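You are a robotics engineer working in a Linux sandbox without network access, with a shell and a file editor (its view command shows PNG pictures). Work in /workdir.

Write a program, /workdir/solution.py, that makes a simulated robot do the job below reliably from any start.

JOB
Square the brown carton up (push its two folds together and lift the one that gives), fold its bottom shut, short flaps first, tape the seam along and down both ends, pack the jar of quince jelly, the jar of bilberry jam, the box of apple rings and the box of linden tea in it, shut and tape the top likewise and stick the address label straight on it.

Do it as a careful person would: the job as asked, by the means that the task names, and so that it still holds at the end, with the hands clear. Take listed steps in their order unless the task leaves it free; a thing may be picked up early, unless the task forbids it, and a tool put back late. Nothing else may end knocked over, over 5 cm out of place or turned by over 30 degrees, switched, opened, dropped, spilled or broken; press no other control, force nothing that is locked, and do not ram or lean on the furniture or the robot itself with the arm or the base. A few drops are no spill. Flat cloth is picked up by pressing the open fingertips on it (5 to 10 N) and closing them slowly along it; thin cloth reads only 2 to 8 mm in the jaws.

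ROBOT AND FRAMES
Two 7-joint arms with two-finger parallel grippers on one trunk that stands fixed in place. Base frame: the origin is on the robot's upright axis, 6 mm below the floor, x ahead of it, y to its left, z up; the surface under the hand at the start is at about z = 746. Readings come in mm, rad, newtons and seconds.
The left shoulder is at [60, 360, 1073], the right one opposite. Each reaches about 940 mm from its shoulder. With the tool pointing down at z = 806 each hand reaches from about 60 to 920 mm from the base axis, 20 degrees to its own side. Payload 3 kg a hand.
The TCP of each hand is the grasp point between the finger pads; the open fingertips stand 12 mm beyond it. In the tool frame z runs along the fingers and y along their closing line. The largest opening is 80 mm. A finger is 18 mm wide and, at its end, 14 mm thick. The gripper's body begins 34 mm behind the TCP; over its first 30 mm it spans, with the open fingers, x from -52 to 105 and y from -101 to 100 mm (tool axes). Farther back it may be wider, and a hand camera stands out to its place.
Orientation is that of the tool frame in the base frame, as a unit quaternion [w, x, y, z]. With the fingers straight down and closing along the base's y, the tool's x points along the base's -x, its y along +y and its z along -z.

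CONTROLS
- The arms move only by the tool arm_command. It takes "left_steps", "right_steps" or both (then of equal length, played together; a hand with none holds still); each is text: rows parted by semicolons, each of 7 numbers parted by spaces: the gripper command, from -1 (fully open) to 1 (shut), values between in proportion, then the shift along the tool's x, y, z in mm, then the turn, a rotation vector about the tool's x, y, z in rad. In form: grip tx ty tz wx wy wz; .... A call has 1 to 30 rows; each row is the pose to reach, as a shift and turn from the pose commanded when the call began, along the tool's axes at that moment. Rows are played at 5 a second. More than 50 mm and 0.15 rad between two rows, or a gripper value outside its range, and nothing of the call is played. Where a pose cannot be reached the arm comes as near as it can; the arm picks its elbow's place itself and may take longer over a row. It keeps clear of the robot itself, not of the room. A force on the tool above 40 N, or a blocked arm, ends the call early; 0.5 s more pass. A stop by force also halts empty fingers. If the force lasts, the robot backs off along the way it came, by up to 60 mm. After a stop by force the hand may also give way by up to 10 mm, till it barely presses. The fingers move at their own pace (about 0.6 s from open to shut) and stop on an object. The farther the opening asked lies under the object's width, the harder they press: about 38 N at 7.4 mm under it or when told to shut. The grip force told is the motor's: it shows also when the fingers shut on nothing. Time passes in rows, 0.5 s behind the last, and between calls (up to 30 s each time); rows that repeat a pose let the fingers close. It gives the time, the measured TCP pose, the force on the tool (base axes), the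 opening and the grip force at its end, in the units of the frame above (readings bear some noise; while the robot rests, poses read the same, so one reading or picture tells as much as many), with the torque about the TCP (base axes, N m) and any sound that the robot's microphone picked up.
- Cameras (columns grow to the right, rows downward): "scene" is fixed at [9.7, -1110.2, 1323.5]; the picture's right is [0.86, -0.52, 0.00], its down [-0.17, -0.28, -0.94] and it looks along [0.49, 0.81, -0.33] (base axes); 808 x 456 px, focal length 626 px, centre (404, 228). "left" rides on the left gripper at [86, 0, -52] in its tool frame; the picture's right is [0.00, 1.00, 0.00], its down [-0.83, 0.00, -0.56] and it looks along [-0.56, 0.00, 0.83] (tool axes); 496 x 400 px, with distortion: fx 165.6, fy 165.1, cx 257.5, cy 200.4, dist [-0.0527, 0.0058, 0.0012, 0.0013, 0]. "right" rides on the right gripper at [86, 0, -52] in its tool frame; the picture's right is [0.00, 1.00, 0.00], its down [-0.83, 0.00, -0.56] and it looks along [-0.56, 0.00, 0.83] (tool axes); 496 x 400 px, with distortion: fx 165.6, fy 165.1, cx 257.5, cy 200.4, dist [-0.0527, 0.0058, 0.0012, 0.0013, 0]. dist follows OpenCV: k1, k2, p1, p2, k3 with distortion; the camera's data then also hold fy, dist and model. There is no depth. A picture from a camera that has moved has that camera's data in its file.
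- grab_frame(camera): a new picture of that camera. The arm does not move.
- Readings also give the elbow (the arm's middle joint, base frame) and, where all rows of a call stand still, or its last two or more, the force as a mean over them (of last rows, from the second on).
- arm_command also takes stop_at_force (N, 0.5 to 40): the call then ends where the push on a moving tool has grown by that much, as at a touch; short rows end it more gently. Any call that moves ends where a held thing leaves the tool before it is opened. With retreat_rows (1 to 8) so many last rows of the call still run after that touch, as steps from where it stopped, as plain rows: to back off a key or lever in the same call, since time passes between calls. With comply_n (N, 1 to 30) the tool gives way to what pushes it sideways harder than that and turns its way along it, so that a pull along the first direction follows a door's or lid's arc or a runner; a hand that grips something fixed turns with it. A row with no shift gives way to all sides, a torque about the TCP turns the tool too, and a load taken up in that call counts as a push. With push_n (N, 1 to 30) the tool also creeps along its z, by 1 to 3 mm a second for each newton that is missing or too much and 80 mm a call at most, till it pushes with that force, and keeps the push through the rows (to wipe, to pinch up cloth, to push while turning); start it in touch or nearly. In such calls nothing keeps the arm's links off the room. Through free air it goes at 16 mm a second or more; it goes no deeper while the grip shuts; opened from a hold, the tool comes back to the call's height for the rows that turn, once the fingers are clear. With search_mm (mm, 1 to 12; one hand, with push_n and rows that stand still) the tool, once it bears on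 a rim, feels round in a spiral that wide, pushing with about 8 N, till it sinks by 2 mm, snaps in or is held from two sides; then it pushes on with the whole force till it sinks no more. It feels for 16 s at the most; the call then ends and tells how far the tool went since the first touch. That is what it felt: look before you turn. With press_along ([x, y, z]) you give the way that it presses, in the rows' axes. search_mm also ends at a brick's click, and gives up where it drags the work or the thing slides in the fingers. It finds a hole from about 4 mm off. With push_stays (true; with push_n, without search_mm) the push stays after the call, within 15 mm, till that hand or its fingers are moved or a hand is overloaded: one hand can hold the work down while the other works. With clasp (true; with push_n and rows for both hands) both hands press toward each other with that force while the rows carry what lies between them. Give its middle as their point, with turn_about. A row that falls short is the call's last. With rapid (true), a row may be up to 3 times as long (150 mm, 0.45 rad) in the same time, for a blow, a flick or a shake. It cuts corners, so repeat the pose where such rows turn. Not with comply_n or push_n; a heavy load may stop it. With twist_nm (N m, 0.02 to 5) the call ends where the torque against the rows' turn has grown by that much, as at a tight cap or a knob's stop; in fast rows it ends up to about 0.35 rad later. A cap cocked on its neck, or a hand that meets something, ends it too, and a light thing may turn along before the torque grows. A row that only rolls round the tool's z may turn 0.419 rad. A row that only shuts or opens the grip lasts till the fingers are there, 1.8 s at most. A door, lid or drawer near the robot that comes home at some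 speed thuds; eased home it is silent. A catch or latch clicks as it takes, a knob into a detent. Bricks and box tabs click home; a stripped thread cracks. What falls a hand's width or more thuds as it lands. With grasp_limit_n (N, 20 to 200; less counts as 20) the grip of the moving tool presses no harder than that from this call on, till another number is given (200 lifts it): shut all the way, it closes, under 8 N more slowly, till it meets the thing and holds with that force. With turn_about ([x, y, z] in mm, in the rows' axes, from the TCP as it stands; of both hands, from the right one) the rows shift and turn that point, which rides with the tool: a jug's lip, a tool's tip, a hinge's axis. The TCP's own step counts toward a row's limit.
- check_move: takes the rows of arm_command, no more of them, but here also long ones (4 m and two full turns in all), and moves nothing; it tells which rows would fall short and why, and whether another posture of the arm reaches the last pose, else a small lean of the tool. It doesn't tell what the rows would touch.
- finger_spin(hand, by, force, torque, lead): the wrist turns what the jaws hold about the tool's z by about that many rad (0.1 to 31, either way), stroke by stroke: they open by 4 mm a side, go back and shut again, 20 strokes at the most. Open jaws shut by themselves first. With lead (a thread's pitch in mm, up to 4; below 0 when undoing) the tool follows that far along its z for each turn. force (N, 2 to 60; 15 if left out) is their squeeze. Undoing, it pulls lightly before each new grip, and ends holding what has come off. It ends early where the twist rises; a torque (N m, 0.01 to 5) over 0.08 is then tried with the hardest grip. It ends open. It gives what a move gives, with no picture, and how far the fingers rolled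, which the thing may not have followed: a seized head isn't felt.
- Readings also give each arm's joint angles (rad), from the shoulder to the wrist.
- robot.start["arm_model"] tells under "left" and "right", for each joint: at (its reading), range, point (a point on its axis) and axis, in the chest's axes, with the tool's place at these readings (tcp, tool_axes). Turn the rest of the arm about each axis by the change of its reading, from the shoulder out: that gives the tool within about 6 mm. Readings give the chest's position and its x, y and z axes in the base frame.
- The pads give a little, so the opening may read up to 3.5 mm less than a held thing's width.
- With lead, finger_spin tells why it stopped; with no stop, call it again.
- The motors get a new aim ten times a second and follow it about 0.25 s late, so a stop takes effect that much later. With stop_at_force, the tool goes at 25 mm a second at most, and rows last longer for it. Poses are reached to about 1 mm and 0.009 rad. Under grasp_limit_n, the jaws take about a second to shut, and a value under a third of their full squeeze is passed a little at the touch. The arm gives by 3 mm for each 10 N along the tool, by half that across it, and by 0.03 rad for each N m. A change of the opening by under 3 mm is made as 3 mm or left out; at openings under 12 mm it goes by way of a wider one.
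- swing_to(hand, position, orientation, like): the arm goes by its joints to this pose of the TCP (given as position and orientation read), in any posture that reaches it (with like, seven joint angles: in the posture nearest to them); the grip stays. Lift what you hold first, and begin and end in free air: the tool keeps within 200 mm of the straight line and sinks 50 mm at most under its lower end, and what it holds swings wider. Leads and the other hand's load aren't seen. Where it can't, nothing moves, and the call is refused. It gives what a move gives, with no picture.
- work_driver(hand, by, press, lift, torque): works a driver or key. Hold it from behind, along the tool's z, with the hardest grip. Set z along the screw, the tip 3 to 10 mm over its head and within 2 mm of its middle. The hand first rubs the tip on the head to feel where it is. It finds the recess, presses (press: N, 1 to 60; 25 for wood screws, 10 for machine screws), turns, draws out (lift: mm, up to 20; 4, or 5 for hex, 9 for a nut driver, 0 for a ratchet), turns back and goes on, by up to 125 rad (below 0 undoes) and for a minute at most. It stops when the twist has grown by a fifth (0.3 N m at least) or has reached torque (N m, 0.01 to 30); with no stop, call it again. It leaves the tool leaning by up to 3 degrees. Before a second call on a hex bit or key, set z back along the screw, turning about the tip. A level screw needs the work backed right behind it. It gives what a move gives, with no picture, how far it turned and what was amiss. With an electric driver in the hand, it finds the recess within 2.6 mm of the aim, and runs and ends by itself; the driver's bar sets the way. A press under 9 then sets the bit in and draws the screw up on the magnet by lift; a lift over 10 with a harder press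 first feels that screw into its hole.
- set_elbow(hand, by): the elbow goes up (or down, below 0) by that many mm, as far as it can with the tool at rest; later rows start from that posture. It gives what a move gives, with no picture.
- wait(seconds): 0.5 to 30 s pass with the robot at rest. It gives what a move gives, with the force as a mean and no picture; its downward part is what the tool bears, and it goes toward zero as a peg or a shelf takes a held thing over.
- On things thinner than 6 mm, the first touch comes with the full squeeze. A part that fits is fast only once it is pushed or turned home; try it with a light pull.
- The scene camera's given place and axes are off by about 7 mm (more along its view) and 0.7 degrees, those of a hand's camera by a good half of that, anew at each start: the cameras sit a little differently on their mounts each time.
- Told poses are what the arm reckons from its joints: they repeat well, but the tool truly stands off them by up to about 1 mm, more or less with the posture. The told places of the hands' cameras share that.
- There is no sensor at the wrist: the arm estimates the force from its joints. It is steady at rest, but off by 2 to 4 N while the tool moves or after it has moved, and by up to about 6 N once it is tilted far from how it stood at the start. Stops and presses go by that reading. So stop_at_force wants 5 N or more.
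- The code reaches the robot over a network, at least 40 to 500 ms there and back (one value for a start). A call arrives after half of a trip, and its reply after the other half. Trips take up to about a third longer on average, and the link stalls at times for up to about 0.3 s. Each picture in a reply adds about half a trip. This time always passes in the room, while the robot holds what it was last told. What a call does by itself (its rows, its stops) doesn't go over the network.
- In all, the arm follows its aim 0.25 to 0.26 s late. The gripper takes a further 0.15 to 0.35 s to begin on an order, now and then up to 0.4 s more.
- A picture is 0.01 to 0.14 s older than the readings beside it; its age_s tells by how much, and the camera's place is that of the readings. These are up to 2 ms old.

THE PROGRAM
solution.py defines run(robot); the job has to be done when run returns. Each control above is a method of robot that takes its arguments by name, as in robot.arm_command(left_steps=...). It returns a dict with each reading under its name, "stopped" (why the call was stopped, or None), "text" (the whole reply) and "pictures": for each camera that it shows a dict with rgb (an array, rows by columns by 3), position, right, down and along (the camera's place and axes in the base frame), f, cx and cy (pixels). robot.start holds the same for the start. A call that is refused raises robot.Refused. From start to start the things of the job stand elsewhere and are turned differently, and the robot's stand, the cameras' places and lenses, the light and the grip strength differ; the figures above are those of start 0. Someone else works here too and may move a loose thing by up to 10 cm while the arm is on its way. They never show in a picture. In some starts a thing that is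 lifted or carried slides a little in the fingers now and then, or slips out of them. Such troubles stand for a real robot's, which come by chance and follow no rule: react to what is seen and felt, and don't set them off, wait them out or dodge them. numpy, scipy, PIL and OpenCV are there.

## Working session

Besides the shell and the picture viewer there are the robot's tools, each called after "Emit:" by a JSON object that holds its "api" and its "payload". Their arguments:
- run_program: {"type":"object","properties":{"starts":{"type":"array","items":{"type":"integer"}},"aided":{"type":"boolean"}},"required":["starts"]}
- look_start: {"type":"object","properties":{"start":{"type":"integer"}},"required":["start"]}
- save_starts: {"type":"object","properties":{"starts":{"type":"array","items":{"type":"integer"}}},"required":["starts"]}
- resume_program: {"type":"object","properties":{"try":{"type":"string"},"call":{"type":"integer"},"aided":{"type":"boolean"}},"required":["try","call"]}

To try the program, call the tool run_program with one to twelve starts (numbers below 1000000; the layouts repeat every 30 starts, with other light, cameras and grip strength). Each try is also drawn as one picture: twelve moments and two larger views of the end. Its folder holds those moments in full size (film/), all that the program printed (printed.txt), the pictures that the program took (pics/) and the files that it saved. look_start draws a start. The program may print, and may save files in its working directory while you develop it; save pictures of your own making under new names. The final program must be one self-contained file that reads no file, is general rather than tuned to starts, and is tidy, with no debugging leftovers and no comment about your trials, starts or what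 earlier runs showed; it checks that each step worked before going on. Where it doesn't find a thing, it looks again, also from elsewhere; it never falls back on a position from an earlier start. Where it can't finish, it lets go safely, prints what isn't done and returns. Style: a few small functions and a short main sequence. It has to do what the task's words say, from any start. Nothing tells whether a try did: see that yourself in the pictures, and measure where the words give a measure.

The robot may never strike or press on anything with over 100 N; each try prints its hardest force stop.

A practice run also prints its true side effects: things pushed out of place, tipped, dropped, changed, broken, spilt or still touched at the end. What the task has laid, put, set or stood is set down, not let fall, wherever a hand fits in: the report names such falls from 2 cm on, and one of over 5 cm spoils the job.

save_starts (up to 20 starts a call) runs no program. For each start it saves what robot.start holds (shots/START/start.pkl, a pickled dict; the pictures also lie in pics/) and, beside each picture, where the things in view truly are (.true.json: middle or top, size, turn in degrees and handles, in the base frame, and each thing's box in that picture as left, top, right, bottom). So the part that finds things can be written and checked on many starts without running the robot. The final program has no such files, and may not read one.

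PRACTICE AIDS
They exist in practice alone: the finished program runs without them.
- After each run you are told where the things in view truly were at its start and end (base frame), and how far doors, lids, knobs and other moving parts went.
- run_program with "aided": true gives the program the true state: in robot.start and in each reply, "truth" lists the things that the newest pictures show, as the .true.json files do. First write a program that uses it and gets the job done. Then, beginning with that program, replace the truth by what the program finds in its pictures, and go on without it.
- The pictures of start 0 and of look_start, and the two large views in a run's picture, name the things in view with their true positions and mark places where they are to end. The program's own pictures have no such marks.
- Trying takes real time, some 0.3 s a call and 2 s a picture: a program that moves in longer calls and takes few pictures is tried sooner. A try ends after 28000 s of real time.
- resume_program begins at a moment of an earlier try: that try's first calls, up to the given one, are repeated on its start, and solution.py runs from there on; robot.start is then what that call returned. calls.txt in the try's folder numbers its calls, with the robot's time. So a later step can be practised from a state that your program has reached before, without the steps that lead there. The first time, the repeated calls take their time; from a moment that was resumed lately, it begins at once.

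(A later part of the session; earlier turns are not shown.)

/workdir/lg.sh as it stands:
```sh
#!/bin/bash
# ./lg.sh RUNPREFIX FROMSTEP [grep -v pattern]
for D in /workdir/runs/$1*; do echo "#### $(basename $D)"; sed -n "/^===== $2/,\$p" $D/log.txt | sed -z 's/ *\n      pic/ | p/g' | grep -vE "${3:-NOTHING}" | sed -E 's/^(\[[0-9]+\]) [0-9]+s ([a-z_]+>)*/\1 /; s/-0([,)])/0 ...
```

```bash
cd /workdir && cat src/e_bench.py src/f_poses.py src/z_main.py
```

```text
# ------------------------------------------------------------------ the table and what stands on it

# Places of the left hand's camera (x, y, z), with the hand's twist and pitch; the right hand mirrors them.
SURVEY = [(500, 190, 1150, 0, -9), (420, 200, 1150, 0, -48), (500, 450, 1150, 0, -19),
          (560, 420, 1150, 90, -24), (640, 330, 1150, 170, -19), (600, 230, 1150, 90, 0)]


class Bench:
    """What is known of the table and the things on it."""

    def __init__(self, robot):
        self.arms = Arms(robot)
        self.mounts = dict.fromkeys(SIDE, np.eye(4))
        self.shapes = {**SHAPES, 'carton': FLAT}
        self.at, self.spots, self.hand_for = {}, {}, {'feeder': 'left', 'tape gun': 'right'}
        self.top, self.table, self.busy = self.arms.pose('left')[2, 3] - 330, None, None

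    def look(self, hands=SIDE):
        return [View(hand, self.arms.robot.grab_frame(camera=hand)['pictures'][hand], self.arms.gap(hand),
                     self.mounts[hand]) for hand in hands]

    def look_around(self):
        views = []
        for x, y, z, twist, pitch in SURVEY:
            self.arms.move({hand: shift(x, side * y, z) @ aim(hand, 0, twist, pitch) @ shift(*-CAMERA[:3, 3])
                            for hand, side in SIDE.items()})
            views += self.look()
        return views

    def travel(self, goals, height=330):
        self.arms.travel(goals, self.top + height)

    def home(self, hands=SIDE, out=290):
        """Take the hands up and aside, into an easy posture."""
        height = max(330, size_of(self, 'carton')[2] + 170)
        goals = {hand: shift(470, SIDE[hand] * out, self.top + height) @ DOWN for hand in hands}
        if 'left forearm leant' in self.arms.reply['text']:
            self.arms.call('set_elbow', hand='left', by=300)
        with suppress(Unreachable):
            self.travel(goals, height)
        for hand in hands:
            self.arms.swing(hand, goals[hand])

    def inset(self, points):
        """How far points lie inside the table's edge."""
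        return -self.table.distance(points * (1, 1, 0))

    def room(self, points, names):
        """The distance of each point from the nearest of the named things."""
        return np.min([part.distance(apply(inv(self.at[name]), points))
                       for name in names for part in self.shapes[name]], 0, initial=1e3)

    def search(self, name, form, views, free_height=False):
        """Find a thing round where it was last, or anywhere on the table. Gives its pose and how well it fits."""
        def vacant(points):
            return (self.inset(points) > -30) & (self.room(points + Z * 30, set(self.at) - {name}) > 12)
        last = self.at.get(name, shift(650))
        reach = (360, 360) if name in self.at else (520, 820)
        candidates = scan(LEAFLET_FOOT if name == 'leaflet' else form, views, (*last[:2, 3], self.top), reach, vacant)
        if name not in ('tape gun', 'feeder', *JARS):
            candidates = [(pose @ turn(Z, 180 * (pose[:3, 0] @ last[:3, 0] < 0)), score) for pose, score in candidates]
        return best_fit(form, views, candidates, free_height)

    def forms(self, name):
        """The shapes that a thing may have now."""
        return next((forms for forms in FORMS if self.shapes[name] in forms), [self.shapes[name]])

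    def in_place(self, name, views, within=15):
        """Whether the views show a thing near where it was; if so, its pose and form are brought up to date."""
        def best_form(start):
            return max(((*fit(form, views, start), form) for form in self.forms(name)), key=lambda found: found[1])
        pose, quality, form = best_form(self.at[name])
        if quality < .7:
            elsewhere = best_form(self.search(name, self.shapes[name], views)[0])
            if elsewhere[1] > quality + .1 * (quality > .38):
                pose, quality, form = elsewhere
        off = apart(pose, self.at[name], 0)
        if quality < (.38 if off > 6 else .28) - .13 * (name == 'tape gun') or off > within:
            return False
        self.at[name], self.shapes[name] = pose, form
        return True

    def unmoved(self, name):
        """A quick check that tolerates a poor view and changes nothing."""
        pose, quality = fit(self.shapes[name], self.look(), self.at[name])
        return quality > .25 and apart(pose, self.at[name], 0) < 10

    def locate(self, name):
        """Find a thing with the hands out of the way, looking from more places if need be."""
        views = []
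        for look in (self.look, self.look_around):
            self.home()
            views += [view for view in look() if self.hand_for.get(name, view.hand) == view.hand]
            if self.in_place(name, views, within=350):
                return self.at[name]
        raise Failed(f'the {name} is not to be seen')

    def expect(self, form, pose):
        """See that the carton has taken a new form; if not, it counts as having the old one still."""
        old, self.shapes['carton'], self.at['carton'] = self.shapes['carton'], form, pose
        try:
            self.locate('carton')
        except Failed:
            self.shapes['carton'] = old
            raise

    def find_fallen(self, name, pose):
        """Find a thing that has fallen from a pose, whichever side it has landed on."""
        self.at[name] = level(*pose[:2, 3], self.top, yaw_of(pose))
        self.home()
        views = [view for view in self.look() + self.look_around() if view.hand == self.hand_for[name]]
        found = [(*self.search(name, form, views), form) for form in [SHAPES[name], *TUMBLED[name]]]
        pose, quality, form = max(found, key=lambda one: one[1] + .1 * (one is found[0]))
        if quality < .27:
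            raise Failed(f'the {name} has fallen out of sight')
        self.at[name], self.shapes[name] = pose, form
        self.home()

    def overturned(self, name):
        return name not in BOXES and self.shapes[name] is not SHAPES[name]

    def approach(self, name, hover, height=330):
        """Bring hands to hover(), a dict of poses, and follow the thing if it has been moved meanwhile."""
        for _ in range(3):
            self.travel(hover(), height)
            if self.in_place(name, self.look(hover())):
                return self.at[name]
            self.locate(name)
        raise Failed(f'the {name} is not where it seems to be')


def find_table(bench, views):
    """The table's rough height is where the views agree on its colour."""
    plane = grid(range(100, 1300, 8), range(-900, 900, 8), (0,)).reshape(150, -1, 3)
    shares = {z: share(views, ('table',), plane + Z * z) for z in range(690, 800, 6)}
    bench.top = min(shares, key=lambda z: np.sum(shares[z] * (1 - shares[z])))
    patches = cv2.connectedComponents(np.uint8(shares[bench.top] > .7))[1]
    large = (np.bincount(patches.ravel()) > 800)[patches] & (patches > 0)
    corners = cv2.boxPoints(cv2.minAreaRect(plane[large][:, :2].astype(np.float32)))
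    bench.table = Part((), np.array([(x, y, z) for x, y in corners for z in (-1e3, 1e3)]))


def slots_on_left(flat, views):
    """Whether the dark slots between the flaps lie left of the flat carton's middle."""
    def brightness(side):
        lines = grid([*range(-120, -60, 5), *range(65, 125, 5)], side * np.arange(22, 46), (12,)).reshape(24, 24, 3)
        pixels = [view.project(apply(flat, lines)) for view in views]
        across = sum(sample(view.smooth[..., 0], spots).mean(0) for view, spots in zip(views, pixels)
                     if sample(view.free, spots).min() > .99)
        return np.min(across) / (np.max(across) + 1)
    return brightness(1) < brightness(-1)


def survey(bench):
    """Calibrate the hands' cameras, and find the table and everything on it."""
    bench.mounts, bench.at = dict.fromkeys(SIDE, np.eye(4)), {}
    views = bench.look() + bench.look_around()
    bench.mounts = calibrate(views)
    for view in views:
        view.pose = view.pose @ bench.mounts[view.hand]
    find_table(bench, views)
    for name, form in bench.shapes.items():
        bench.at[name], _ = bench.search(name, form, views, free_height=True)
    bench.top = np.median([bench.at[name][2, 3] for name in (*GOODS, 'feeder', 'tape gun')]) - .5
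    for name, pose in bench.at.items():
        bench.at[name], quality = fit(bench.shapes[name], views, above(pose, bench.top - pose[2, 3]))
        if quality < .35:
            raise Failed(f'the {name} is not to be seen')
    if not slots_on_left(bench.at['carton'], views):
        bench.at['carton'] = bench.at['carton'] @ turn(Z, 180)
    for pair in (BOXES, JARS):
        bench.hand_for.update(zip(sorted(pair, key=lambda name: -bench.at[name][1, 3]), SIDE))


# ------------------------------------------------------------------ hand poses at the carton
# The carton's frame stands on the table under its middle, with y along its length.

FLAT_TO_TUBE = shift(y=HALF_WIDTH)
GUN_GRIP = shift(-30, -17, 25) @ turn(Y, -15) @ DOWN
BEHIND_PLATE = shift(-49, -17, 27) @ turn(Y, 20)
SECOND_GRIP = shift(-78, -17, 26) @ turn(Y, -20) @ turn(Z, 180) @ DOWN
ON_LYING_LID = [shift(30, 0, 27) @ turn(Y, tilt) @ turn(Z, yaw) @ DOWN for tilt, yaw in ((22, 180), (47, 0))]
ROLLER = np.array([142.5, -51.5, 29])
LABEL_PLACE = level(40, 0, TOP_RIM + CARD, -90)


def fold_push(hand, angle, depth=0):
    """The fingertips' edge in the notch of a fold, with the short walls at an angle. The left fold stays down."""
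    if hand == 'left':
        lean = np.interp(angle, (20, 50, 92), (12, 15, 38))
        height = 18 * sin(lean) + np.interp(lean, (12, 26, 38), (0, 2.5, 8.5))
        return tips((0, HALF_LENGTH + CARD * sin(angle) - depth * cos(angle), height), aim(hand, lean, 90), -9)
    radius = 2 * HALF_WIDTH - depth
    return tips((0, -HALF_LENGTH - radius * cos(angle), CARD + radius * sin(angle)), aim(hand, 6, 90), -9)


def fold_side(hand):
    """The same fingertips on the table, just outside the flat carton's fold."""
    return shift(0, SIDE[hand] * 12, -8 * (hand == 'right')) @ fold_push(hand, 2)


def flap_tuck(angle):
    """The left fingertips on the lying carton's left bottom flap."""
    point = -46.5 - 55 * cos(angle) - CARD * sin(angle), HALF_LENGTH - 55 * sin(angle) + CARD * cos(angle), 103
    return tips(point, turn(Z, angle / 2) @ aim('left', 80, -90))


def clasp(hand, height, roll, off=0):
    """Open fingertips on an end wall, rolled about the carton's length, with the wrist raised."""
    tilt = 14 * cos(roll)
    point = 0, SIDE[hand] * (HALF_LENGTH + off + 7 * abs(sin(tilt))), 0
    return shift(z=height) @ turn(Y, roll) @ tips(point, aim(hand, 90 - tilt, -90))


def on_flap(hinge, angle, radius):
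    """Distance from the carton's middle and height over the hinge of a spot on a flap's outer face."""
    return hinge - radius * sin(angle) + CARD * cos(angle), radius * cos(angle) + CARD * sin(angle)


def edge_press(hand, angle, depth):
    """Shut fingers on the free edge of the short flap on the hand's side."""
    along, height = on_flap(HALF_LENGTH - 2 * cos(angle), angle, FLAP - 2 * sin(angle))
    return tips((5, SIDE[hand] * along, height - CARD - depth), aim(hand, pitch=22), -9)


def short_press(hand, angle):
    """The open left hand from above, or the right one from the side, on its short flap."""
    if hand == 'left':
        along, height = on_flap(HALF_LENGTH, angle, 78)
        return tips((5, along, height - CARD), aim(hand, pitch=22), -9, 42)
    along, height = on_flap(HALF_LENGTH - 5, min(angle + 5, 88), 30)
    return tips((-87, -along, height - CARD), aim(hand, 80, -90), -9)


def long_pinch(hand, angle, off=0):
    """A hand from the side round the end of a long flap: the right has the near one, the left the far one."""
    pose = shift(-HALF_WIDTH) @ turn(Y, angle) @ shift(-2, -110 - off, 72) @ aim('right', 80, -90)
    return turn(Z, 90 + 90 * SIDE[hand]) @ pose


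def long_press(hand, angle, rise=0):
    """Shut fingers from above on the same long flap."""
    across, height = on_flap(HALF_WIDTH, angle, 68)
    orientation = aim('right', 20 if hand == 'right' else 0, 90)
    return turn(Z, 90 + 90 * SIDE[hand]) @ tips((-across, -95, height + rise), orientation, 9, -12)


def label_pinch(swivel=0, tilt=0):
    """The left hand from the side round a corner of the label, in the label's frame. A tilt dips the free edge."""
    return tips((-48, 22, 0), turn(X, -tilt) @ turn(Z, swivel) @ aim('left', 59))


def gun_at(along, height, pitch, grip=GUN_GRIP):
    """The right hand with the gun's roller over the seam (along x), the gun's nose pitched down."""
    return shift(along, 0, height) @ turn(Y, pitch) @ turn(X, 90) @ shift(*-ROLLER) @ grip


# ------------------------------------------------------------------ the job

STEPS = [survey, make_room, square_up, stand_up, fold_bottom, tape_bottom, turn_over, pack, fold_top, tape_top,
         stick_label, press_label]


def clear_hands(bench):
    """Let go of everything; what a hand carries is first lowered till it stands."""
    arms = bench.arms
    for hand in SIDE:
        with suppress(Failed):
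            if arms.gap(hand) > 15 and arms.reply[hand + '_finger_force'] > 8:
                arms.feel(hand, above(arms.aimed[hand], bench.top + 20 - arms.aimed[hand][2, 3]))
        with suppress(Failed):
            arms.let_go([hand])
    with suppress(Failed):
        bench.home()


def attempt(bench, act):
    """Do a step, and try again with the hands cleared if it fails. Tells whether it is done."""
    for _ in range(3):
        try:
            act(bench)
            return True
        except Failed as failure:
            print(f'{act.__name__}: {failure}')
        clear_hands(bench)
    return False


def run(robot):
    bench = Bench(robot)
    for index, act in enumerate(STEPS):
        if not attempt(bench, act):
            print('Not done:', ', '.join(rest.__name__.replace('_', ' ') for rest in STEPS[index:]))
            return
    print('The carton is packed, taped and labelled.')
```

```bash
cd /workdir && cat src/h_carton.py src/i_tape.py src/j_pack.py src/k_label.py
```

```text
# ------------------------------------------------------------------ erecting and shutting the carton


def slide_flat(bench):
    """Slide the flat carton to its spot under the fingertips of both hands."""
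    arms, goal = bench.arms, bench.spots['squaring'] @ inv(FLAT_TO_TUBE)
    for _ in range(5):
        start = bench.locate('carton')
        if apart(start, goal, 200) < 16:
            return
        path = [pose @ inv(start) for pose in slide_path(bench, start, goal) if abs(yaw_of(inv(start) @ pose)) < 110]
        frame = level(*start[:3, 3], -yaw_of(path[-1]) / 2)
        press = both(lambda hand: tips((0, SIDE[hand] * 120, 11), aim(hand, 0, 90)), frame=frame)
        arms.opening = dict.fromkeys(SIDE, 0)
        bench.travel(moved(shift(z=150), press))
        if bench.in_place('carton', bench.look()):
            arms.move(moved(shift(z=12), press))
            arms.move(press, speed=10)
            press = arms.bear(SIDE, 3)
            arms.move(*(moved(change, press) for change in path), speed=90, spin=30)
            bench.at['carton'] = path[-1] @ start
        arms.move(moved(shift(z=30), arms.aimed))
        arms.opening = dict.fromkeys(SIDE, 80)
    raise Failed('the flat carton does not slide to its place')


def square_up(bench):
    """Push the folds together, lift the right one till the walls are square, and tuck a flap in to keep them so."""
    arms = bench.arms
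    slide_flat(bench)
    arms.opening = dict.fromkeys(SIDE, 50)
    tube = bench.approach('carton', lambda: both(fold_side, frame=above(bench.at['carton'], 130) @ FLAT_TO_TUBE))
    tube = tube @ FLAT_TO_TUBE
    arms.move(both(fold_side, frame=above(tube, 12)))
    arms.move(both(fold_side, frame=above(tube, -2)), speed=6)
    arms.bear(SIDE, 2.5)
    felt = {hand: above(tube, (arms.pose(hand) - tube @ fold_side(hand))[2, 3]) for hand in SIDE}

    def push(angle, depth):
        return {hand: felt[hand] @ fold_push(hand, angle, depth) for hand in SIDE}
    arms.move(push(1.2, -10), push(1.2, -3), push(1.2, 5), push(8, 6), speed=12)
    if apart(arms.pose('right'), arms.aimed['right'], 0) < 2:
        raise Failed('the fingers have missed the folds')
    arms.move(*(push(angle, np.interp(angle, (15, 45, 92), (6, 3, 4))) for angle in range(12, 93, 4)), speed=45)
    arms.bear(['right'], 4.5, slack=3)
    arms.lead('left', tube @ shift(y=15, z=3) @ fold_push('left', 92), speed=30)
    arms.opening['left'] = 0
    arms.lead('left', tube @ shift(y=30, z=130) @ fold_push('left', 92), tube @ tips((-50, 190, 220), aim('left', 70)),
              tube @ shift(y=25, z=30) @ flap_tuck(-10))
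    arms.call('set_elbow', hand='left', by=300)
    tuck = [tube @ flap_tuck(angle) for angle in range(-10, 81, 15)]
    arms.lead('left', *tuck, speed=50)
    arms.lead('left', *tuck[::-1], tube @ shift(y=40) @ flap_tuck(-10), speed=50)
    arms.lead('right', tube @ shift(y=-40, z=40) @ fold_push('right', 92), speed=30)
    arms.opening = dict.fromkeys(SIDE, 80)
    bench.expect(TUBE[1], tube)


def roll_over(bench, start, end, spot):
    """Clasp the carton by its end walls, roll it from one (height, roll) to another, and set it down on a spot."""
    arms = bench.arms
    arms.opening = dict.fromkeys(SIDE, 80)
    bench.locate('carton')
    carton = look_over(bench)
    bench.travel(both(clasp, *start, 25, frame=carton), 300)
    arms.move(both(clasp, *start, frame=carton), speed=25)
    arms.move(*(both(clasp, 180, start[1] + t * (end[1] - start[1]), frame=between(carton, spot, t))
                for t in np.linspace(0, 1, 13)), both(clasp, end[0] + 12, end[1], frame=spot), speed=100)
    arms.move(both(clasp, *end, frame=spot), both(clasp, *end, 25, frame=spot), speed=25)
    arms.move(both(clasp, 200, end[1], 40, frame=spot), both(clasp, 330, end[1], 80, frame=spot))


def look_over(bench):
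    """Bring the hands over the carton from both sides, and give its pose."""
    height = size_of(bench, 'carton')[2] + 150
    return bench.approach('carton', lambda: both(lambda hand: shift(0, SIDE[hand] * 200, height) @ aim(hand, 0, 45),
                                                 frame=shift(*bench.at['carton'][:3, 3])))


def stand_up(bench):
    roll_over(bench, (105, -45), (137, 45), bench.spots['folding'] @ shift(16))
    bench.expect(ON_FLAPS[1], bench.spots['folding'])


def turn_over(bench):
    slide_shut(bench, BOTTOM_RIM, bench.spots['folding'])
    roll_over(bench, (105, -180), (85, 0), bench.spots['folding'])
    bench.expect(OPEN, bench.spots['folding'])


def crease(bench, hand, height):
    """Fold a short flap down by its edge, so that it stays half shut."""
    arms = bench.arms
    rim = above(look_over(bench), height)

    def press(*places, **pace):
        arms.lead(hand, *(rim @ edge_press(hand, *place) for place in places), **pace)
    arms.opening[hand] = 0
    bench.home(set(SIDE) - {hand}, 450)
    press((0, -50), (0, -8))
    press((0, 3), speed=20)
    press(*((angle, 3 - min(angle, 40) / 30) for angle in range(10, 91, 10)), (90, 8), speed=40)
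    press(*((angle, 0) for angle in (90, 75, 60, 45, 35)), (35, -50), speed=80)
    arms.opening[hand] = 80


def pinch_flap(arms, hand):
    arms.grip([hand], 0)
    if arms.gap(hand) < 1:
        raise Failed('a long flap is not between the fingers')


def fold_shut(bench, height, upright):
    """Crease the short flaps that still stand upright, hold both down, and fold the long ones over them."""
    arms = bench.arms
    bench.locate('carton')
    for hand in upright:
        crease(bench, hand, height)
        bench.locate('carton')
    rim = above(bench.at['carton'], height)
    bench.travel({'left': rim @ short_press('left', 30), 'right': rim @ shift(y=-50, z=25) @ short_press('right', 30)})
    arms.lead('right', above(rim @ short_press('right', 30), 25))
    arms.move(*(both(short_press, angle, frame=rim) for angle in (30, 45, 60, 75, 92)), speed=40)
    arms.lead('right', rim @ long_pinch('right', 10), speed=80)
    pinch_flap(arms, 'right')
    arms.lead('right', *(rim @ long_pinch('right', angle) for angle in (22, 34, 45)), spin=20)
    arms.lead('left', *(rim @ tips(point, aim('left', pitch=22), -9) for point in ((12, 0, 30), (20, 0, 120))), speed=80)
    arms.lead('right', *(rim @ long_pinch('right', angle) for angle in (55, 64, 72)), spin=20)
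    arms.lead('left', shift(y=100, z=30) @ arms.aimed['left'], above(rim @ long_pinch('left', 0, 120), 60),
              rim @ long_pinch('left', 8, 60), rim @ long_pinch('left', 8))
    pinch_flap(arms, 'left')
    arms.lead('left', *(rim @ long_pinch('left', angle) for angle in range(20, 69, 12)), spin=20)
    arms.move(both(long_pinch, 55, frame=rim), both(long_pinch, 36, frame=rim), spin=30)
    arms.grip(SIDE, 30)
    arms.move(both(long_pinch, 36, 60, frame=rim))
    arms.opening = dict.fromkeys(SIDE, 80)


def slide_shut(bench, height, goal):
    """Press the long flaps down with both hands and slide the carton to a goal, unless it is there."""
    arms = bench.arms

    def over(part):
        carton = bench.at['carton']
        return both(long_press, 15, 30, frame=level(*carton[:2, 3], bench.top + height, part * yaw_of(carton)))
    for _ in range(4):
        if apart(bench.locate('carton'), goal, 300) < 20:
            return
        arms.opening = dict.fromkeys(SIDE, 0)
        bench.travel(over(.25), height + 160)
        arms.move(over(.5), over(.75), over(1))
        if bench.in_place('carton', bench.look()):
            start, end = above(bench.at['carton'], height), above(goal, height)
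            arms.move(*(both(long_press, angle, frame=start) for angle in (15, 30, 45, 55)), speed=50)
            arms.move(*(both(long_press, angle, frame=start) for angle in (70, 80, 92)), speed=25)
            press = arms.bear(SIDE, 4.5)
            arms.move(*(moved(between(start, end, t) @ inv(start), press) for t in np.linspace(.1, 1, 10)),
                      speed=100, spin=30)
            bench.at['carton'] = goal
            arms.move(*(both(long_press, angle, frame=end) for angle in (90, 70, 50, 30)), speed=80)
        arms.move(over(1), over(.75), over(.5), over(.25))
        arms.opening = dict.fromkeys(SIDE, 80)
    raise Failed('the carton does not slide to its place')


def fold_bottom(bench):
    fold_shut(bench, BOTTOM_RIM, ['right'])
    bench.expect(BOTTOM_UP, bench.at['carton'])


def fold_top(bench):
    fold_shut(bench, TOP_RIM, ['right', 'left'])
    bench.expect(TOP_UP, bench.at['carton'])


# ------------------------------------------------------------------ taping

# The roller's way: along the seam, over the top face, and the gun's pitch.
TO_FAR_END = [(165, 80, 88), (150, -50, 100)]
ONTO_SEAM = [(132, -3, 100), (131, 5, 98), (127, 12, 95), (120, 12, 92), (116, 5, 92), (70, 5, 92)]
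ALONG_SEAM = [(40, 5, 92), (0, 5, 80), (-50, 4, 60), (-110, 3, 45)]
TO_NEAR_END = [(-120, 4, 40), (-128, 4, 30), (-137, -1, 20), (-139, -12, 12), (-136, -16, 12)]
ON_NEAR_END = (-131.5, -16, 12)
CUT = [(-128, -55, 12), (-130, -55, 25), (-131, -55, 45), (-136, -55, 55), (-140, -55, 65), (-160, -55, 65)]
AWAY = [(-170, 40, 65), (50, 80, 65)]


def gun_grip(bench, top):
    """See from the left hand how the gun lies in the right one. Gives the hand's pose in the gun's frame."""
    raised = above(bench.arms.aimed['right'], 200)
    bench.travel({'left': top @ shift(-30, 0, 280) @ aim('left', pitch=-40), 'right': raised})
    bench.arms.lead('right', top @ shift(y=-170) @ gun_at(130, 100, 85), top @ gun_at(*TO_FAR_END[0]))
    hand = bench.arms.pose('right')
    pose, quality = fit(GUN_ON_EDGE, bench.look(['left']), hand @ inv(GUN_GRIP) @ turn(X, 90))
    grip = turn(X, 90) @ inv(pose) @ hand
    return grip if quality > .35 else GUN_GRIP


def lay_tape(bench, top):
    """The left hand holds the flaps down while the right one runs the gun up the far end, along and down the near."""
    arms = bench.arms
    grip = gun_grip(bench, top)

    def run_gun(way, **pace):
        arms.heard = ''
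        arms.lead('right', *(top @ gun_at(*place, grip) for place in way), **pace)
        return arms.heard
    astride = top @ tips((-70, 0, 0), DOWN)
    arms.lead('left', above(astride, 80))
    arms.lead('left', above(astride, 25), speed=80)
    arms.lead('left', above(astride, -4), speed=25)
    arms.bear(['left'], 4.5)
    top = above(top, (arms.pose('left') - astride)[2, 3])
    run_gun(TO_FAR_END)
    caught = next((along for along in range(133, 116, -2) if 'rip' in run_gun([(along, -50, 100)], speed=15)), None)
    if not caught:
        raise Failed('the tape does not catch')
    run_gun([(caught, -10, 100), *ONTO_SEAM], speed=20)
    beside = top @ tips((0, 62, -9), aim('left', 40, 90), 9)
    arms.lead('left', above(astride, 40), shift(0, 150, 60) @ astride, above(beside, 30))
    arms.lead('left', beside, speed=25)
    run_gun(ALONG_SEAM, speed=30)
    run_gun(TO_NEAR_END, speed=25, spin=20)
    arms.creep(['right'], top[:3, 0], 2, slack=8)
    top = arms.aimed['right'] @ inv(gun_at(*ON_NEAR_END, grip))
    run_gun(CUT, speed=25, spin=15)
    run_gun(AWAY[:1], speed=100)
    arms.lead('left', above(beside, 35), top @ shift(0, 190, 130) @ aim('left', 0, 45), speed=120)
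    run_gun(AWAY[1:])


def look_at_ends(bench):
    """Views of the shut carton from beyond each of its ends."""
    frame = above(bench.at['carton'], size_of(bench, 'carton')[2] + 90)
    hand, views = 'left' if frame[1, 3] > 0 else 'right', []
    for end in (1, -1):
        bench.travel({hand: frame @ level(0, end * 150, 0, -end * 90) @ DOWN}, 200)
        views += bench.look([hand])
    bench.home([hand])
    return views


def is_taped(bench, height):
    """Whether tape, which is redder than the card beside it, shows along the seam and well down both ends."""
    top, views = above(bench.at['carton'], height + CARD), look_at_ends(bench)

    def contrast(view, strip):
        red, green, _ = np.log(sample(view.smooth, view.project(apply(top, [strip, strip * (5, 1, 1)]))) + 1).T
        return (red - green) @ (1, -1)
    seam = np.maximum(*(contrast(view, grid((-9, 9), range(-110, 111, 10), (0,))) for view in views))
    ends = [contrast(view, grid((-9, 9), (end * 124,), range(-40, -10, 3))) for view, end in zip(views, (1, -1))]
    return all(np.mean(part > .07) > .8 for part in (seam, *ends))


def tape(bench, height):
    """Tape the flaps at a height shut."""
    slide_shut(bench, height, bench.spots['taping'])
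    top = above(look_over(bench), height + CARD) @ turn(Z, -90)
    bench.home()
    carry(bench, 'tape gun', lambda held: lay_tape(bench, top))
    bench.locate('carton')
    if not is_taped(bench, height):
        raise Failed('the tape does not cover the seam and both ends')


def tape_bottom(bench):
    tape(bench, BOTTOM_RIM)


def tape_top(bench):
    tape(bench, TOP_RIM)


# ------------------------------------------------------------------ packing


def stow(bench, name, place):
    """Carry one of the goods into the open carton, where place(hand) gives the hand's pose but for its height."""
    arms, hand = bench.arms, bench.hand_for[name]

    def deliver(held):
        def goal():
            pose = bench.at['carton'] @ place(hand)
            lowest = apply(pose @ held, bench.shapes[name][0].corners)[:, 2].min()
            return above(pose, bench.top + CARD + 2 - lowest)
        bench.travel({hand: above(goal(), 260)})
        if not bench.unmoved('carton'):
            bench.locate('carton')
            bench.travel({hand: above(goal(), 260)})
        arms.lead(hand, above(goal(), 190), above(goal(), 130), speed=90)
        arms.feel(hand, goal(), 20)
    carry(bench, name, deliver)
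    del bench.at[name]
    arms.grip([hand], arms.gap(hand) + 16)
    arms.lead(hand, above(arms.aimed[hand], 28), speed=50)


def pack_box(bench, name):
    """Set a box down with its edge on the far short flap, and push it on to that end of the carton."""
    arms = bench.arms
    stow(bench, name, lambda hand: shift(26, -24 * SIDE[hand]) @ aim(hand, 13))
    hand = bench.hand_for[name]

    def reach(along, height, lean):
        return bench.at['carton'] @ shift(26, along * SIDE[hand], height) @ aim(hand, lean)
    clear = size_of(bench, name)[2] + 32
    arms.lead(hand, reach(17, clear, -6), speed=50, spin=20)
    arms.grip([hand], 0)
    arms.lead(hand, reach(17, 44, -6), reach(-13, 44, 0), speed=30)
    for gap in (15, 30, 45):
        arms.grip([hand], gap)
    arms.lead(hand, reach(0, 50, 0), reach(0, 220, 0), speed=90)


def pack_jar(bench, name):
    """Stand a jar between the boxes."""
    stow(bench, name, lambda hand: turn(Z, 180 * JARS.index(name)) @ shift(31) @ aim(hand, pitch=-4))
    hand = bench.hand_for[name]
    bench.arms.lead(hand, above(bench.arms.aimed[hand], 140), speed=90)


def pack(bench):
    for name in (*BOXES[::-1], *JARS):
        if name in bench.at:
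            bench.locate('carton')
            (pack_box if name in BOXES else pack_jar)(bench, name)
    bench.home()


# ------------------------------------------------------------------ labelling


def take_label(bench):
    """Pinch the end that hangs over the feeder, from the side, and peel the label off. Gives the hand's swivel."""
    arms = bench.arms
    feeder = bench.approach('feeder', lambda: {'left': bench.at['feeder'] @ shift(-20, 0, 200) @ DOWN})
    label = above(feeder, 75.5)
    beside = label @ shift(0, 45, 6)
    swivel = next((angle for angle in range(0, 50, 5) if stretch('left', beside @ label_pinch(angle)) < 695), 50)
    pinch = label_pinch(swivel)
    arms.opening['left'] = 40
    arms.lead('left', beside @ shift(-20, 5, 100) @ pinch, beside @ pinch)
    arms.lead('left', label @ shift(0, 10, 6) @ pinch, label @ pinch, speed=30)
    arms.grip(['left'], 0)
    arms.lead('left', above(label, 45) @ pinch, label @ shift(-10, 0, 90) @ pinch, speed=30)
    return swivel


def check_label_held(bench, place, pinch):
    """Bring the label over its place, and see from the right hand that it has come along."""
    bench.travel({'left': above(pinch, 40)}, 230)
    bench.travel({'right': place @ shift(60, -20, 240) @ aim('right', pitch=25)})
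    if fit(LABEL, bench.look(['right']), place @ shift(0, -2, 48) @ turn(X, 28))[1] < .35:
        raise Failed('the label is not in the hand')


def lay_label(bench, place, swivel):
    """Lay the label's free edge on the carton, hold it there while the left hand lets go, and dab it down."""
    arms, aslant = bench.arms, turn(Z, swivel) @ aim('right', 20, 90)

    def dab(x, y):
        touch = place @ tips((x, y, 0), aslant, 9)
        arms.lead('right', above(arms.aimed['right'], 16), above(touch, 16), speed=80)
        arms.lead('right', above(touch, -3), speed=25)
        arms.bear(['right'], 3)
    pinch = place @ shift(0, -4, 18) @ label_pinch(swivel, 9)
    check_label_held(bench, place, pinch)
    arms.opening['right'] = 0
    bench.travel({'right': place @ tips((40, -90, 40), aslant)}, 200)
    arms.lead('left', above(pinch, 25), pinch, speed=30)
    dab(40, -20)
    dab(-35, -22)
    arms.grip(['left'], 8)
    arms.lead('left', shift(y=45, z=6) @ pinch, speed=20)
    arms.lead('left', shift(y=150, z=100) @ pinch)
    for spot in ((0, 0), (42, -24), (42, 26), (-42, 26)):
        dab(*spot)


def find_label(bench):
    """The label's pose on the carton."""
    views = look_at_ends(bench)
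    bench.in_place('carton', views)
    place = bench.at['carton'] @ LABEL_PLACE
    rough, _ = next(scan(LABEL, views, place[:3, 3], (160, 160), lambda spots: norm(spots - place[:3, 3], axis=2) < 50))
    label, quality = fit(LABEL, views, level(*rough[:3, 3], wrap(yaw_of(rough), 180)))
    if quality < .5 or abs(yaw_of(inv(place) @ label)) > 8:
        raise Failed('the label does not lie straight on the carton')
    return label


def stick_label(bench):
    slide_shut(bench, TOP_RIM, bench.spots['folding'] @ turn(Z, 90))
    place = look_over(bench) @ LABEL_PLACE
    lay_label(bench, place, take_label(bench))
    bench.arms.opening = dict.fromkeys(SIDE, 80)
    bench.home()


def press_label(bench):
    """Dab the whole label down with the flat fingertips."""
    arms, label = bench.arms, find_label(bench)
    dabs = [label @ tips((x * (-1) ** row, y, 0), aim('right', 0, 90))
            for row, y in enumerate((-29, -10, 10, 29)) for x in (-42, -14, 14, 42)]
    arms.opening['right'] = 0
    bench.travel({'right': above(dabs[0], 15)}, 200)
    arms.lead('right', above(dabs[0], -2), speed=15)
    depth = (arms.bear(['right'], 3.5)['right'] - dabs[0])[2, 3]
    arms.lead('right', *(above(dab, depth + height) for dab in dabs for height in (11, 0, 0, 11)), speed=25)
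    arms.lead('right', above(dabs[-1], 40))
    arms.opening['right'] = 80
    bench.home()
    find_label(bench)
```

```bash
cd /workdir && cat src/a_geo.py src/b_shapes.py && cat dev/wrap.py && cat ed.py
```

```text
"""Erect a flat carton, tape its bottom, pack it, tape its top and label it.

Lengths are in mm, angles in degrees, and poses are 4 x 4 matrices in the base frame.
"""
import itertools
from contextlib import suppress

import cv2
import numpy as np
from numpy.linalg import inv, norm
from scipy.optimize import least_squares
from scipy.spatial import ConvexHull, KDTree
from scipy.spatial.transform import Rotation

# ------------------------------------------------------------------ geometry

X, Y, Z = np.eye(3)
SIDE = {'left': 1, 'right': -1}


def sin(deg):
    return np.sin(np.radians(deg))


def cos(deg):
    return np.cos(np.radians(deg))


def wrap(deg, period=360):
    return (deg + period / 2) % period - period / 2


def shift(x=0.0, y=0.0, z=0.0):
    pose = np.eye(4)
    pose[:3, 3] = x, y, z
    return pose


def turn(axis, deg):
    pose = np.eye(4)
    pose[:3, :3] = Rotation.from_rotvec(np.radians(deg) * np.asarray(axis)).as_matrix()
    return pose


def level(x, y, z, yaw):
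    """An upright frame at a point."""
    return shift(x, y, z) @ turn(Z, yaw)


def above(pose, height):
    return shift(z=height) @ pose


def yaw_of(pose):
    return np.degrees(np.arctan2(pose[1, 0], pose[0, 0]))


def apply(pose, points):
    return np.asarray(points, float) @ pose[:3, :3].T + pose[:3, 3]


def step(start, end):
    """The shift and the rotation vector (rad) from one pose to another, in the axes of the first."""
    change = inv(start) @ end
    return change[:3, 3], Rotation.from_matrix(change[:3, :3]).as_rotvec()


def between(start, end, part):
    move, spin = step(start, end)
    return start @ shift(*move * part) @ turn(spin, np.degrees(part))


def apart(a, b, lever=100):
    """How far two poses differ, with a turn counted at the given lever."""
    move, spin = step(a, b)
    return norm(move) + lever * norm(spin)


def grid(*axes):
    """All combinations of the given coordinates, one point a row."""
    return np.array(list(itertools.product(*axes)), float)


def disc(x, y, radius, *heights):
    return np.array([(x + radius * cos(a), y + radius * sin(a), z) for z in heights for a in range(0, 360, 15)])


# ------------------------------------------------------------------ what things look like

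# log(R/G), log(G/B) and log brightness, relative to the gripper's white shell
COLOURS = {'table': (-.21, -.15, -.45), 'card': (.23, .41, -.45), 'gold': (.18, .85, -.3), 'white': (0, .03, .1),
           'green': (-.2, .42, -.35), 'black': (-.05, -.04, -1.3), 'blue': (-.48, -.44, -.6), 'tape': (.42, .74, -.5),
           'glare': (.02, .47, .32)}
BROWN, GOLD = ('card', 'tape'), ('gold', 'glare')

HALF_LENGTH, HALF_WIDTH, WALL, FLAP, CARD = 120, 85, 101, 86.5, 4
BOTTOM_RIM, TOP_RIM = FLAP + WALL, CARD + WALL  # heights of the upper hinges, with the bottom up or the top up


class Part:
    """A convex piece of a thing, in a frame that stands on the table."""

    def __init__(self, colours, corners):
        self.colours, self.corners = colours, corners
        self.faces = np.unique(ConvexHull(corners).equations.round(3), axis=0)

    def distance(self, points):
        return (points @ self.faces[:, :3].T + self.faces[:, 3]).max(-1)


def block(colours, depth, width, low, high):
    return Part(colours, grid((-depth / 2, depth / 2), (-width / 2, width / 2), (low, high)))


def posed(parts, pose):
    return [Part(part.colours, apply(pose, part.corners)) for part in parts]


def jar(lid, filling=()):
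    return [Part((), disc(0, 0, 26, 0, 48)), Part(filling, disc(0, 0, 23, 4, 42)), Part(lid, disc(0, 0, 22, 52, 62))]


def box(colours, depth, width, height):
    return [block(colours, depth, width, 0, height), block(('white',), .76 * depth, .66 * width, height - 1, height)]


def skewed(part, across, angle):
    """The carton's shape where it stands out of square by an angle."""
    lever = (part.corners - part.corners.mean(0)) @ across
    return [Part(part.colours, part.corners - np.outer(lever, Y) * sin(angle))]


HANDLE = Part(('blue',), grid((-153, -20), (-27.5, -5.5), (14, 44)))
ROLL, HUB = Part(BROWN, disc(38, 9.5, 53, 5, 53)), Part(('blue',), disc(38, 9.5, 37, 53, 55))
NOSE = Part(('black', *BROWN), disc(142.5, -51.5, 11, 4, 54))
SIDE_PLATE = Part(('white',), np.array([(x, y, z) for x, y in ((-39, -31), (-39, 21), (63, 22), (143, -45), (137, -56))
                                        for z in (0, 3)]))
SHAPES = {
    'feeder': [block((), 114, 76, 0, 75), Part(('black',), grid((-33, 85), (-60, 60), (0, 72))),
               block(('white',), 114, 76, 74, 75)],
    'tape gun': [HANDLE, ROLL, HUB, NOSE],
    'leaflet': [Part(('white',), np.vstack([grid((0, 3), (-210, 210), (0,)), grid((182,), (-210, 210), (265,))]))],
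    'apple rings': box(('green',), 85, 52, 40),
    'linden tea': box((*GOLD, 'card'), 75, 48, 36),
    'quince jelly': jar(GOLD),
    'bilberry jam': jar(('white',)),
}
FLAT = [Part(BROWN, np.vstack([grid((-134, 134), (202,), (0, 8)), grid((-137, 137), (33, -205.5), (0, 13))]))]
TUBE = [skewed(block(BROWN, 274, 246, 0, 178), Z, angle) for angle in range(0, 16, 3)]
ON_FLAPS = [skewed(block(BROWN, 177, 244, 0, 273), X, angle) for angle in range(0, 16, 3)]
BOTTOM_UP = skewed(block(BROWN, 177, 246, 0, BOTTOM_RIM + 1), X, 2)
OPEN = skewed(block(BROWN, 177, 246, 0, 189), X, -2)
TOP_UP = skewed(block(BROWN, 177, 246, 0, TOP_RIM + 1), X, -2)
LABEL = [block(('white',), 114, 76, -1, 0)]
GUN_ON_EDGE = posed(SHAPES['tape gun'], turn(X, -90))
LEAFLET_FOOT = [Part(('white',), grid((0, 30), (-210, 210), (0, 1)))]
FORMS = [TUBE, ON_FLAPS]
BOXES, JARS = ('apple rings', 'linden tea'), ('quince jelly', 'bilberry jam')
GOODS, FIXED = BOXES + JARS, ('feeder', 'tape gun', 'leaflet')
ON_SIDE = shift(-31, 0, 26) @ turn(Y, 90)
UPSIDE_DOWN = shift(z=27) @ turn(Y, -4) @ turn(X, 180) @ shift(z=-29)
TUMBLED = {
    'apple rings': [[block(('green', 'white'), a, b, 0, c)] for a, b, c in ((85, 52, 40), (85, 40, 52), (52, 40, 85))],
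    'linden tea': [[block((*GOLD, 'white'), a, b, 0, c)] for a, b, c in ((75, 48, 36), (75, 36, 48), (48, 36, 75))],
    'quince jelly': [posed(jar(GOLD, ('white', *BROWN)), ON_SIDE)],
    'bilberry jam': [posed(jar(('white',), ('white', 'black')), ON_SIDE)],
    'tape gun': [posed([HANDLE, ROLL, NOSE, SIDE_PLATE], UPSIDE_DOWN)],
}


def hand_parts(gap):
    """The corners of the fingers, the body, the camera and the wrist, in the tool's frame."""
    fingers = [np.vstack([grid((-9, 9), (s * gap / 2, s * (gap / 2 + 14)), (12,)),
                          grid((-11, 11), (s * gap / 2, s * (gap / 2 + 26)), (-14, -34))]) for s in (1, -1)]
    return fingers + [grid((-32, 32), (-101, 101), (-34, -100)), grid((-52, -32), (-35, 35), (-40, -100)),
                      grid((66, 105), (-20, 20), (-34, -72)), grid((-50, 50), (-50, 50), (-100, -260))]



# ---- development wrapper
import base64, builtins, json, pickle, sys, time, traceback, zlib
np.set_printoptions(precision=1, suppress=True, linewidth=250)
_L = open('log.txt', 'w')
def print(*a): log('RETRY', str(a[0])[:170])
def log(*a): builtins.print(*a, file=_L, flush=True)
NAMES = {'apple rings': ('box of apple rings', 90), 'linden tea': ('box of linden tea', 90), 'quince jelly': ('jar of quince jelly', 0), 'bilberry jam': ('jar of bilberry jam', 0), 'feeder': ('address label', 90), 'tape gun': ('blue tape gun', 0), 'leaflet': ('leaflet', 90)}
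PIV = {'left bottom': (0, 120, 46.5), 'right bottom': (0, -120, 46.5), 'left top': (0, 120, -46.5), 'right top': (0, -120, -46.5),
       'front bottom': (85, 0, 50.5), 'back bottom': (-85, 0, 50.5), 'front top': (85, 0, -50.5), 'back top': (-85, 0, -50.5)}
def f1(v, n=0): return '(' + ','.join('%.*f' % (n, x) for x in v) + ')'
def fp(T): return f1([*T[:2, 3], yaw_of(T)], 1)
def carton_truth(t):
    got = {n: t['brown carton ' + n + ' flap'] for n in PIV if 'brown carton ' + n + ' flap' in t}
    s = ' '.join('%s%s=%.0f' % (n[0], n.split()[1][0], g['now']) for n, g in got.items() if abs(g['now']) > 2)
    w = [t[n]['now'] if 'back' not in n else 180 - t[n]['now'] for n in t if n.endswith(' wall') and 'now' in t[n]]
    if w: s += ' w=%.0f' % w[0]
    if w and w[0] < 70:
        c = t.get('brown carton inside')
        if c and 'top' in c: s += ' flat' + fp(level(*c['top'], c['yaw'] + 90) @ shift(44.5, -85))
    else:
        for p, q in (('', ' back wall'), (' left wall', ' right wall')):
            p, q = t.get('brown carton' + p), t.get('brown carton' + q)
            if p and q: s += ' c' + f1(np.add(p['centre'], q['centre']) / 2, 1); break
        c = t.get('brown carton') or t.get('brown carton inside')
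        if c and 'yaw' in c: s += ' yaw%.0f' % wrap(c['yaw'] + 90, 180)
    return s
def where():
    fs = [f for f in traceback.extract_stack()[:-2] if f.name not in ('call', 'move', 'lead', 'run', '<module>', '<listcomp>', 'spy', 'look') and f.filename == where.__code__.co_filename]
    return '>'.join(dict.fromkeys(f.name for f in fs[-3:])) + ':%d' % ([f.lineno for f in fs if f.name not in ('travel', 'home', 'bear', 'grip', 'swing', 'approach', 'locate')] or [0])[-1]
class Spy:
    def __init__(s, robot, n):
        s.r, s.n, s.start, s.Refused, s.truth, s.fresh = robot, n, robot.start, robot.Refused, {}, {}
    def __getattr__(s, name):
        def spy(**k):
            s.n += 1
            r = getattr(s.r, name)(**k)
            if name == 'grab_frame':
                t = {t['name']: t for t in r.get('truth') or []}; s.truth.update(t); s.fresh.update(t)
                return r
            if 'left_position' not in r: return r
            s.fresh = {}; s.pending = (s.n, where(), [h for h in SIDE if h + '_steps' in k], r)
            return r
        return spy
def report(arms):
    n, w, hands, r = arms.robot.pending
    extra = [l for l in r['text'].split('\n') if l and not l.startswith(('left_', 'right_', 'chest', 'time_s', 'truth', 'stops so far', 'left joints allow', 'right joints allow', 'hardest press'))]
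    if 'home' in w and not extra or 'look_around' in w and not extra: return
    log('[%d] %.0fs %s' % (n, r['time_s'], w), *('%s%s e%s F%s g%.0f' % (h[0].upper(), f1(r[h + '_position']), f1((arms.pose(h) - arms.aimed[h])[:3, 3], int('lay_tape>creep' in w)), f1(r[h + '_force']), r[h + '_finger_gap']) for h in hands), *('E%s' % f1(r[h + '_elbow']) for h in ['left'] if abs(r[h + '_elbow'][1]) > 470), ('## ' + ' | '.join(extra)[:330]) if extra else '')
def patch():
    move, call, in_place, locate = Arms.move, Arms.call, Bench.in_place, Bench.locate
    def spy(self, *a, **k):
        move(self, *a, **k); report(self)
        if any(w in self.robot.pending[1] for w in WATCH) and 'home' not in self.robot.pending[1]:
            inside = any(w in self.robot.pending[1] for w in ('pack_', 'deliver'))
            self.robot.grab_frame(camera=self.robot.pending[2][0] if inside else 'scene'); log('      pic', self.robot.n, carton_truth(self.robot.fresh), *(['label' + f1([*t['centre'], t['yaw'], t['tilt'], *t['foot_top_z']]) for t in [self.robot.fresh.get('address label')] if t and 'label' in self.robot.pending[1]]), *(['gun' + f1([*t['centre'], t['yaw'], t['tilt']]) for t in [self.robot.fresh.get('blue tape gun')] if t and 'over' in self.robot.pending[1]]), *(n[:3] + f1([*t['centre'], t['yaw'], t['tilt']]) for n in GOODS for t in [self.robot.fresh.get(NAMES[n][0])] if inside and t and abs(t['centre'][1]) < 150))
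    Arms.move = spy
    def spy(self, *a, **k):
        try: call(self, *a, **k)
        except Failed: report(self); log('   q', [self.reply[h + '_joint angles'] for h in SIDE]); raise
        if 'leant' in self.reply['text']: report(self)
    Arms.call = spy
    def seen(b, name):
        t = b.arms.robot.fresh
        if name == 'carton': return carton_truth(t)
        t = t.get(NAMES[name][0]) if name in NAMES else None
        return t and f1([*t['centre'], t['yaw'] + NAMES[name][1], t['tilt']])
    global fit
    fit0 = fit; Q = []
    def fit(*a, **k):
        r = fit0(*a, **k); Q.append(r[1]); return r
    def spy(self, name, *a, **k):
        Q.clear(); r = in_place(self, name, *a, **k); log('   [%d] in_place' % self.arms.robot.n, name, r, f1([max(Q[:len(self.forms(name))]), max(Q[-len(self.forms(name)):])], 2).replace('0.', '.'), fp(self.at[name]), 'true', seen(self, name)); return r
    Bench.in_place = spy
    fallen = Bench.find_fallen
    def spy(self, name, *a):
        Q.clear()
        try: fallen(self, name, *a)
        finally: log('CHECK fallen', name, f1(np.reshape(Q, (-1, 5)).max(1), 2), self.overturned(name), f1(size_of(self, name)), fp(self.at[name]), 'true', [f1([*t['centre'], t['yaw'], t['tilt']]) for t in [self.arms.robot.truth.get(NAMES[name][0])] if t])
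    Bench.find_fallen = spy
    global gun_grip, find_label, is_taped, check_label_held
    gg, fl, it, ch = gun_grip, find_label, is_taped, check_label_held
    def gun_grip(bench, top):
        grip = gg(bench, top); log('CHECK gun', Q[-1], apply(GUN_GRIP @ inv(grip), [(0, 0, 29), ROLLER]).ravel(), bench.arms.reply['right_finger_force']); return grip
    def true_label(bench):
        t = bench.arms.robot.truth; l = t.get('address label'); c = [t[n]['yaw'] for n in ('brown carton', 'brown carton back wall') if n in t and 'yaw' in t[n]]
        return l and [f1([wrap(l['yaw'] - y, 90) for y in c], 1), l['tilt']]
    def find_label(bench):
        try: label = fl(bench)
        except Failed: log('CHECK label failed', Q[-1], true_label(bench)); raise
        log('CHECK label %.2f' % Q[-1], fp(inv(bench.at['carton'] @ LABEL_PLACE) @ label), 'true', true_label(bench)); return label
    def check_label_held(*a):
        try: ch(*a)
        finally: log('CHECK held', Q[-1])
    def is_taped(*a):
        global all
        def all(g): v = [np.mean(p > .07).round(2) for p in g.gi_frame.f_locals['.0'].__reduce__()[1][0]]; log('CHECK tape', *v); return builtins.all(g)
        try: return it(*a)
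        finally: del all
def freeze(v):
    if isinstance(v, Part): return ('PART', v.colours, v.corners.tolist())
    if isinstance(v, np.ndarray): return ('ARR', (v.round().astype(int) if v.size > 3000 else v).tolist())
    if isinstance(v, dict): return {k: freeze(x) for k, x in v.items()}
    if isinstance(v, list):
        for n, g in [*globals().items(), *(('SHAPES[%r]' % k, x) for k, x in SHAPES.items()), *(('FORMS[%d][%d]' % (i, j), x) for i, f in enumerate(FORMS) for j, x in enumerate(f))]:
            if g is v: return ('NAME', n)
        return [freeze(x) for x in v]
    return v.item() if isinstance(v, np.generic) else v
def thaw(v):
    if isinstance(v, dict): return {k: thaw(x) for k, x in v.items()}
    if isinstance(v, list) and v:
        if v[0] == 'PART': return Part(tuple(v[1]), np.array(v[2]))
        if v[0] == 'ARR': return np.array(v[1])
        if v[0] == 'NAME': return eval(v[1])
        return [thaw(x) for x in v]
    return v
def run(robot):
    STATE = min(STATES, key=lambda s: abs(s.get('t', 0) - robot.start['time_s']) + norm(np.array(s.get('p', (0, 0, 0))) - robot.start['left_position'])) if STATES and robot.start['time_s'] > 0 else None
    patch(); spy = Spy(robot, STATE['calls'] if STATE else 0); bench = Bench(spy)
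    steps = [s if callable(s) else s[0] for s in STEPS]; names = [s.__name__ for s in steps]
    if STATE:
        vars(bench).update(thaw(STATE['bench'])); vars(bench.arms).update(thaw(STATE['arms']))
    try:
        for act in steps[names.index(STATE['step']) if STATE else 0: names.index(LAST) + 1 if LAST else None] + [None]:
            name = act.__name__ if act else (names + ['end'])[names.index(LAST or names[-1]) + 1]
            json.dump(dict(step=name, calls=spy.n, t=bench.arms.reply['time_s'], p=list(bench.arms.reply['left_position']), bench=freeze({k: v for k, v in vars(bench).items() if k != 'arms'}), arms=freeze(dict(aimed=bench.arms.aimed, opening=bench.arms.opening))), open('state_%s.json' % name, 'w'))
            log('=====', name, 'call', spy.n, 't', bench.arms.reply['time_s'])
            if act and not attempt(bench, act): raise Failed('gave up')
            if name == 'survey':
                json.dump(spy.truth, open('truth.json', 'w'))
                log('top %.1f' % bench.top, [t['foot_top_z'][0] for n, t in spy.truth.items() if 'quince' in n], *(n + fp(p) for n, p in bench.at.items()))
            if name == 'make_room' and act: log(*(n + fp(p) + ' room %.0f' % bench.room(apply(p, spaces()[n]), FIXED).min() for n, p in bench.spots.items()))
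    except Failed as e:
        log('FAILED', name, str(e)[:200]); builtins.print('FAILED', name)
    except Exception:
        log('CRASH', traceback.format_exc()[-900:]); builtins.print('CRASH', name)
    for c in ('scene', 'left', 'right'): spy.grab_frame(camera=c)
    log('END', carton_truth(spy.fresh))
import glob,re
def sub(a,b,files=None):
    hits=[f for f in (files or glob.glob('/workdir/src/*.py')+['/workdir/dev/wrap.py']) if a in open(f).read()]
    assert len(hits)==1 and open(hits[0]).read().count(a)==1,('not unique',hits,a[:70])
    s=open(hits[0]).read(); open(hits[0],'w').write(s.replace(a,b))
def fn(name,new,indent=''):
    """replace (or delete) a whole def"""
    pat=re.compile(r'^%sdef %s\(.*?(?=^ {0,%d}\S|\Z)'%(indent,name,len(indent)),re.S|re.M)
    hits=[f for f in glob.glob('/workdir/src/*.py') if pat.search(open(f).read())]
    assert len(hits)==1,(name,hits)
    s=open(hits[0]).read(); m=pat.search(s); tail=m.group(0)[len(m.group(0).rstrip('\n')):]
    open(hits[0],'w').write(s[:m.start()]+(new.strip('\n')+tail if new.strip() else '')+s[m.end():])
def meth(name,new): fn(name,new,'    ')
```

```bash
cd /workdir && W=220 ./lg.sh 085_start69 trial | tail -22
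```

```text
[82] let_go:513 L(660,371,822) g80 ## left hand out of reach, approached as far as the arm can: row 1 (row 1: the arm is stretched; short by 17.0 mm and 0.0 rad)
 q [[-0.225, 1.47, 0.026, 0.452, 0.562, 2.265, 0.597], [0.141, -0.396, 0.026, 2.496, 0.01, 1.038, 0.159]]
[83] grip:512 R(470,-290,1067) g80 
[84] let_go:513 R(469,-290,1137) g80 
[91] travel:977 R(577,-345,879) g80 
 [92] see bilberry jam True (1.00,1.00) (576.9,-344.9,-177.9) true (577,-345,768,135,0)
[93] travel:958 R(577,-345,839) g64 
 [94] see bilberry jam True (.76,.76) (577.6,-344.0,-179.5) true (577,-345,768,135,0)
[95] feel:500 R(577,-344,794) g64 
[96] grip:966 R(577,-344,794) g43 
[97] topple:1682 R(578,-344,894) g43 
[98] travel:1685 R(660,-420,834) g43 ## stopped in row 19 (right hand): the force on the tool passed its limit at 167 N (the readings are from after the stop); the commanded pose is now the measured one
 q [[0.143, -0.394, 0.024, 2.494, 0.01, 1.042, 0.162], [0.037, 0.541, -0.297, 2.094, 1.642, 0.899, -2.436]]
FAILED stopped in row 19 (right hand): the force on the tool passed its limit at 167 N (the readings are from after the stop); the commanded pose is now the measured one
[99] grip:512 L(470,290,1067) g80 
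[100] let_go:513 L(470,290,1137) g80 
[101] feel:500 R(662,-420,831) g43 ## stopped in row 1 (right hand): the force on the tool changed by as much as was asked; the commanded pose now lies on the row's line, as far along as the tool got
 q [[0.141, -0.447, 0.024, 2.356, 0.01, 1.23, 0.162], [0.049, 0.55, -0.297, 2.082, 1.621, 0.869, -2.414]]
[102] grip:512 R(662,-421,831) g65 
[103] let_go:513 R(627,-461,875) e(-1,0,-2) F(0,0,0) g65 
===== end call 106 t 194.7
END w=2 flat(510.9,-47.4,-12.0)
```

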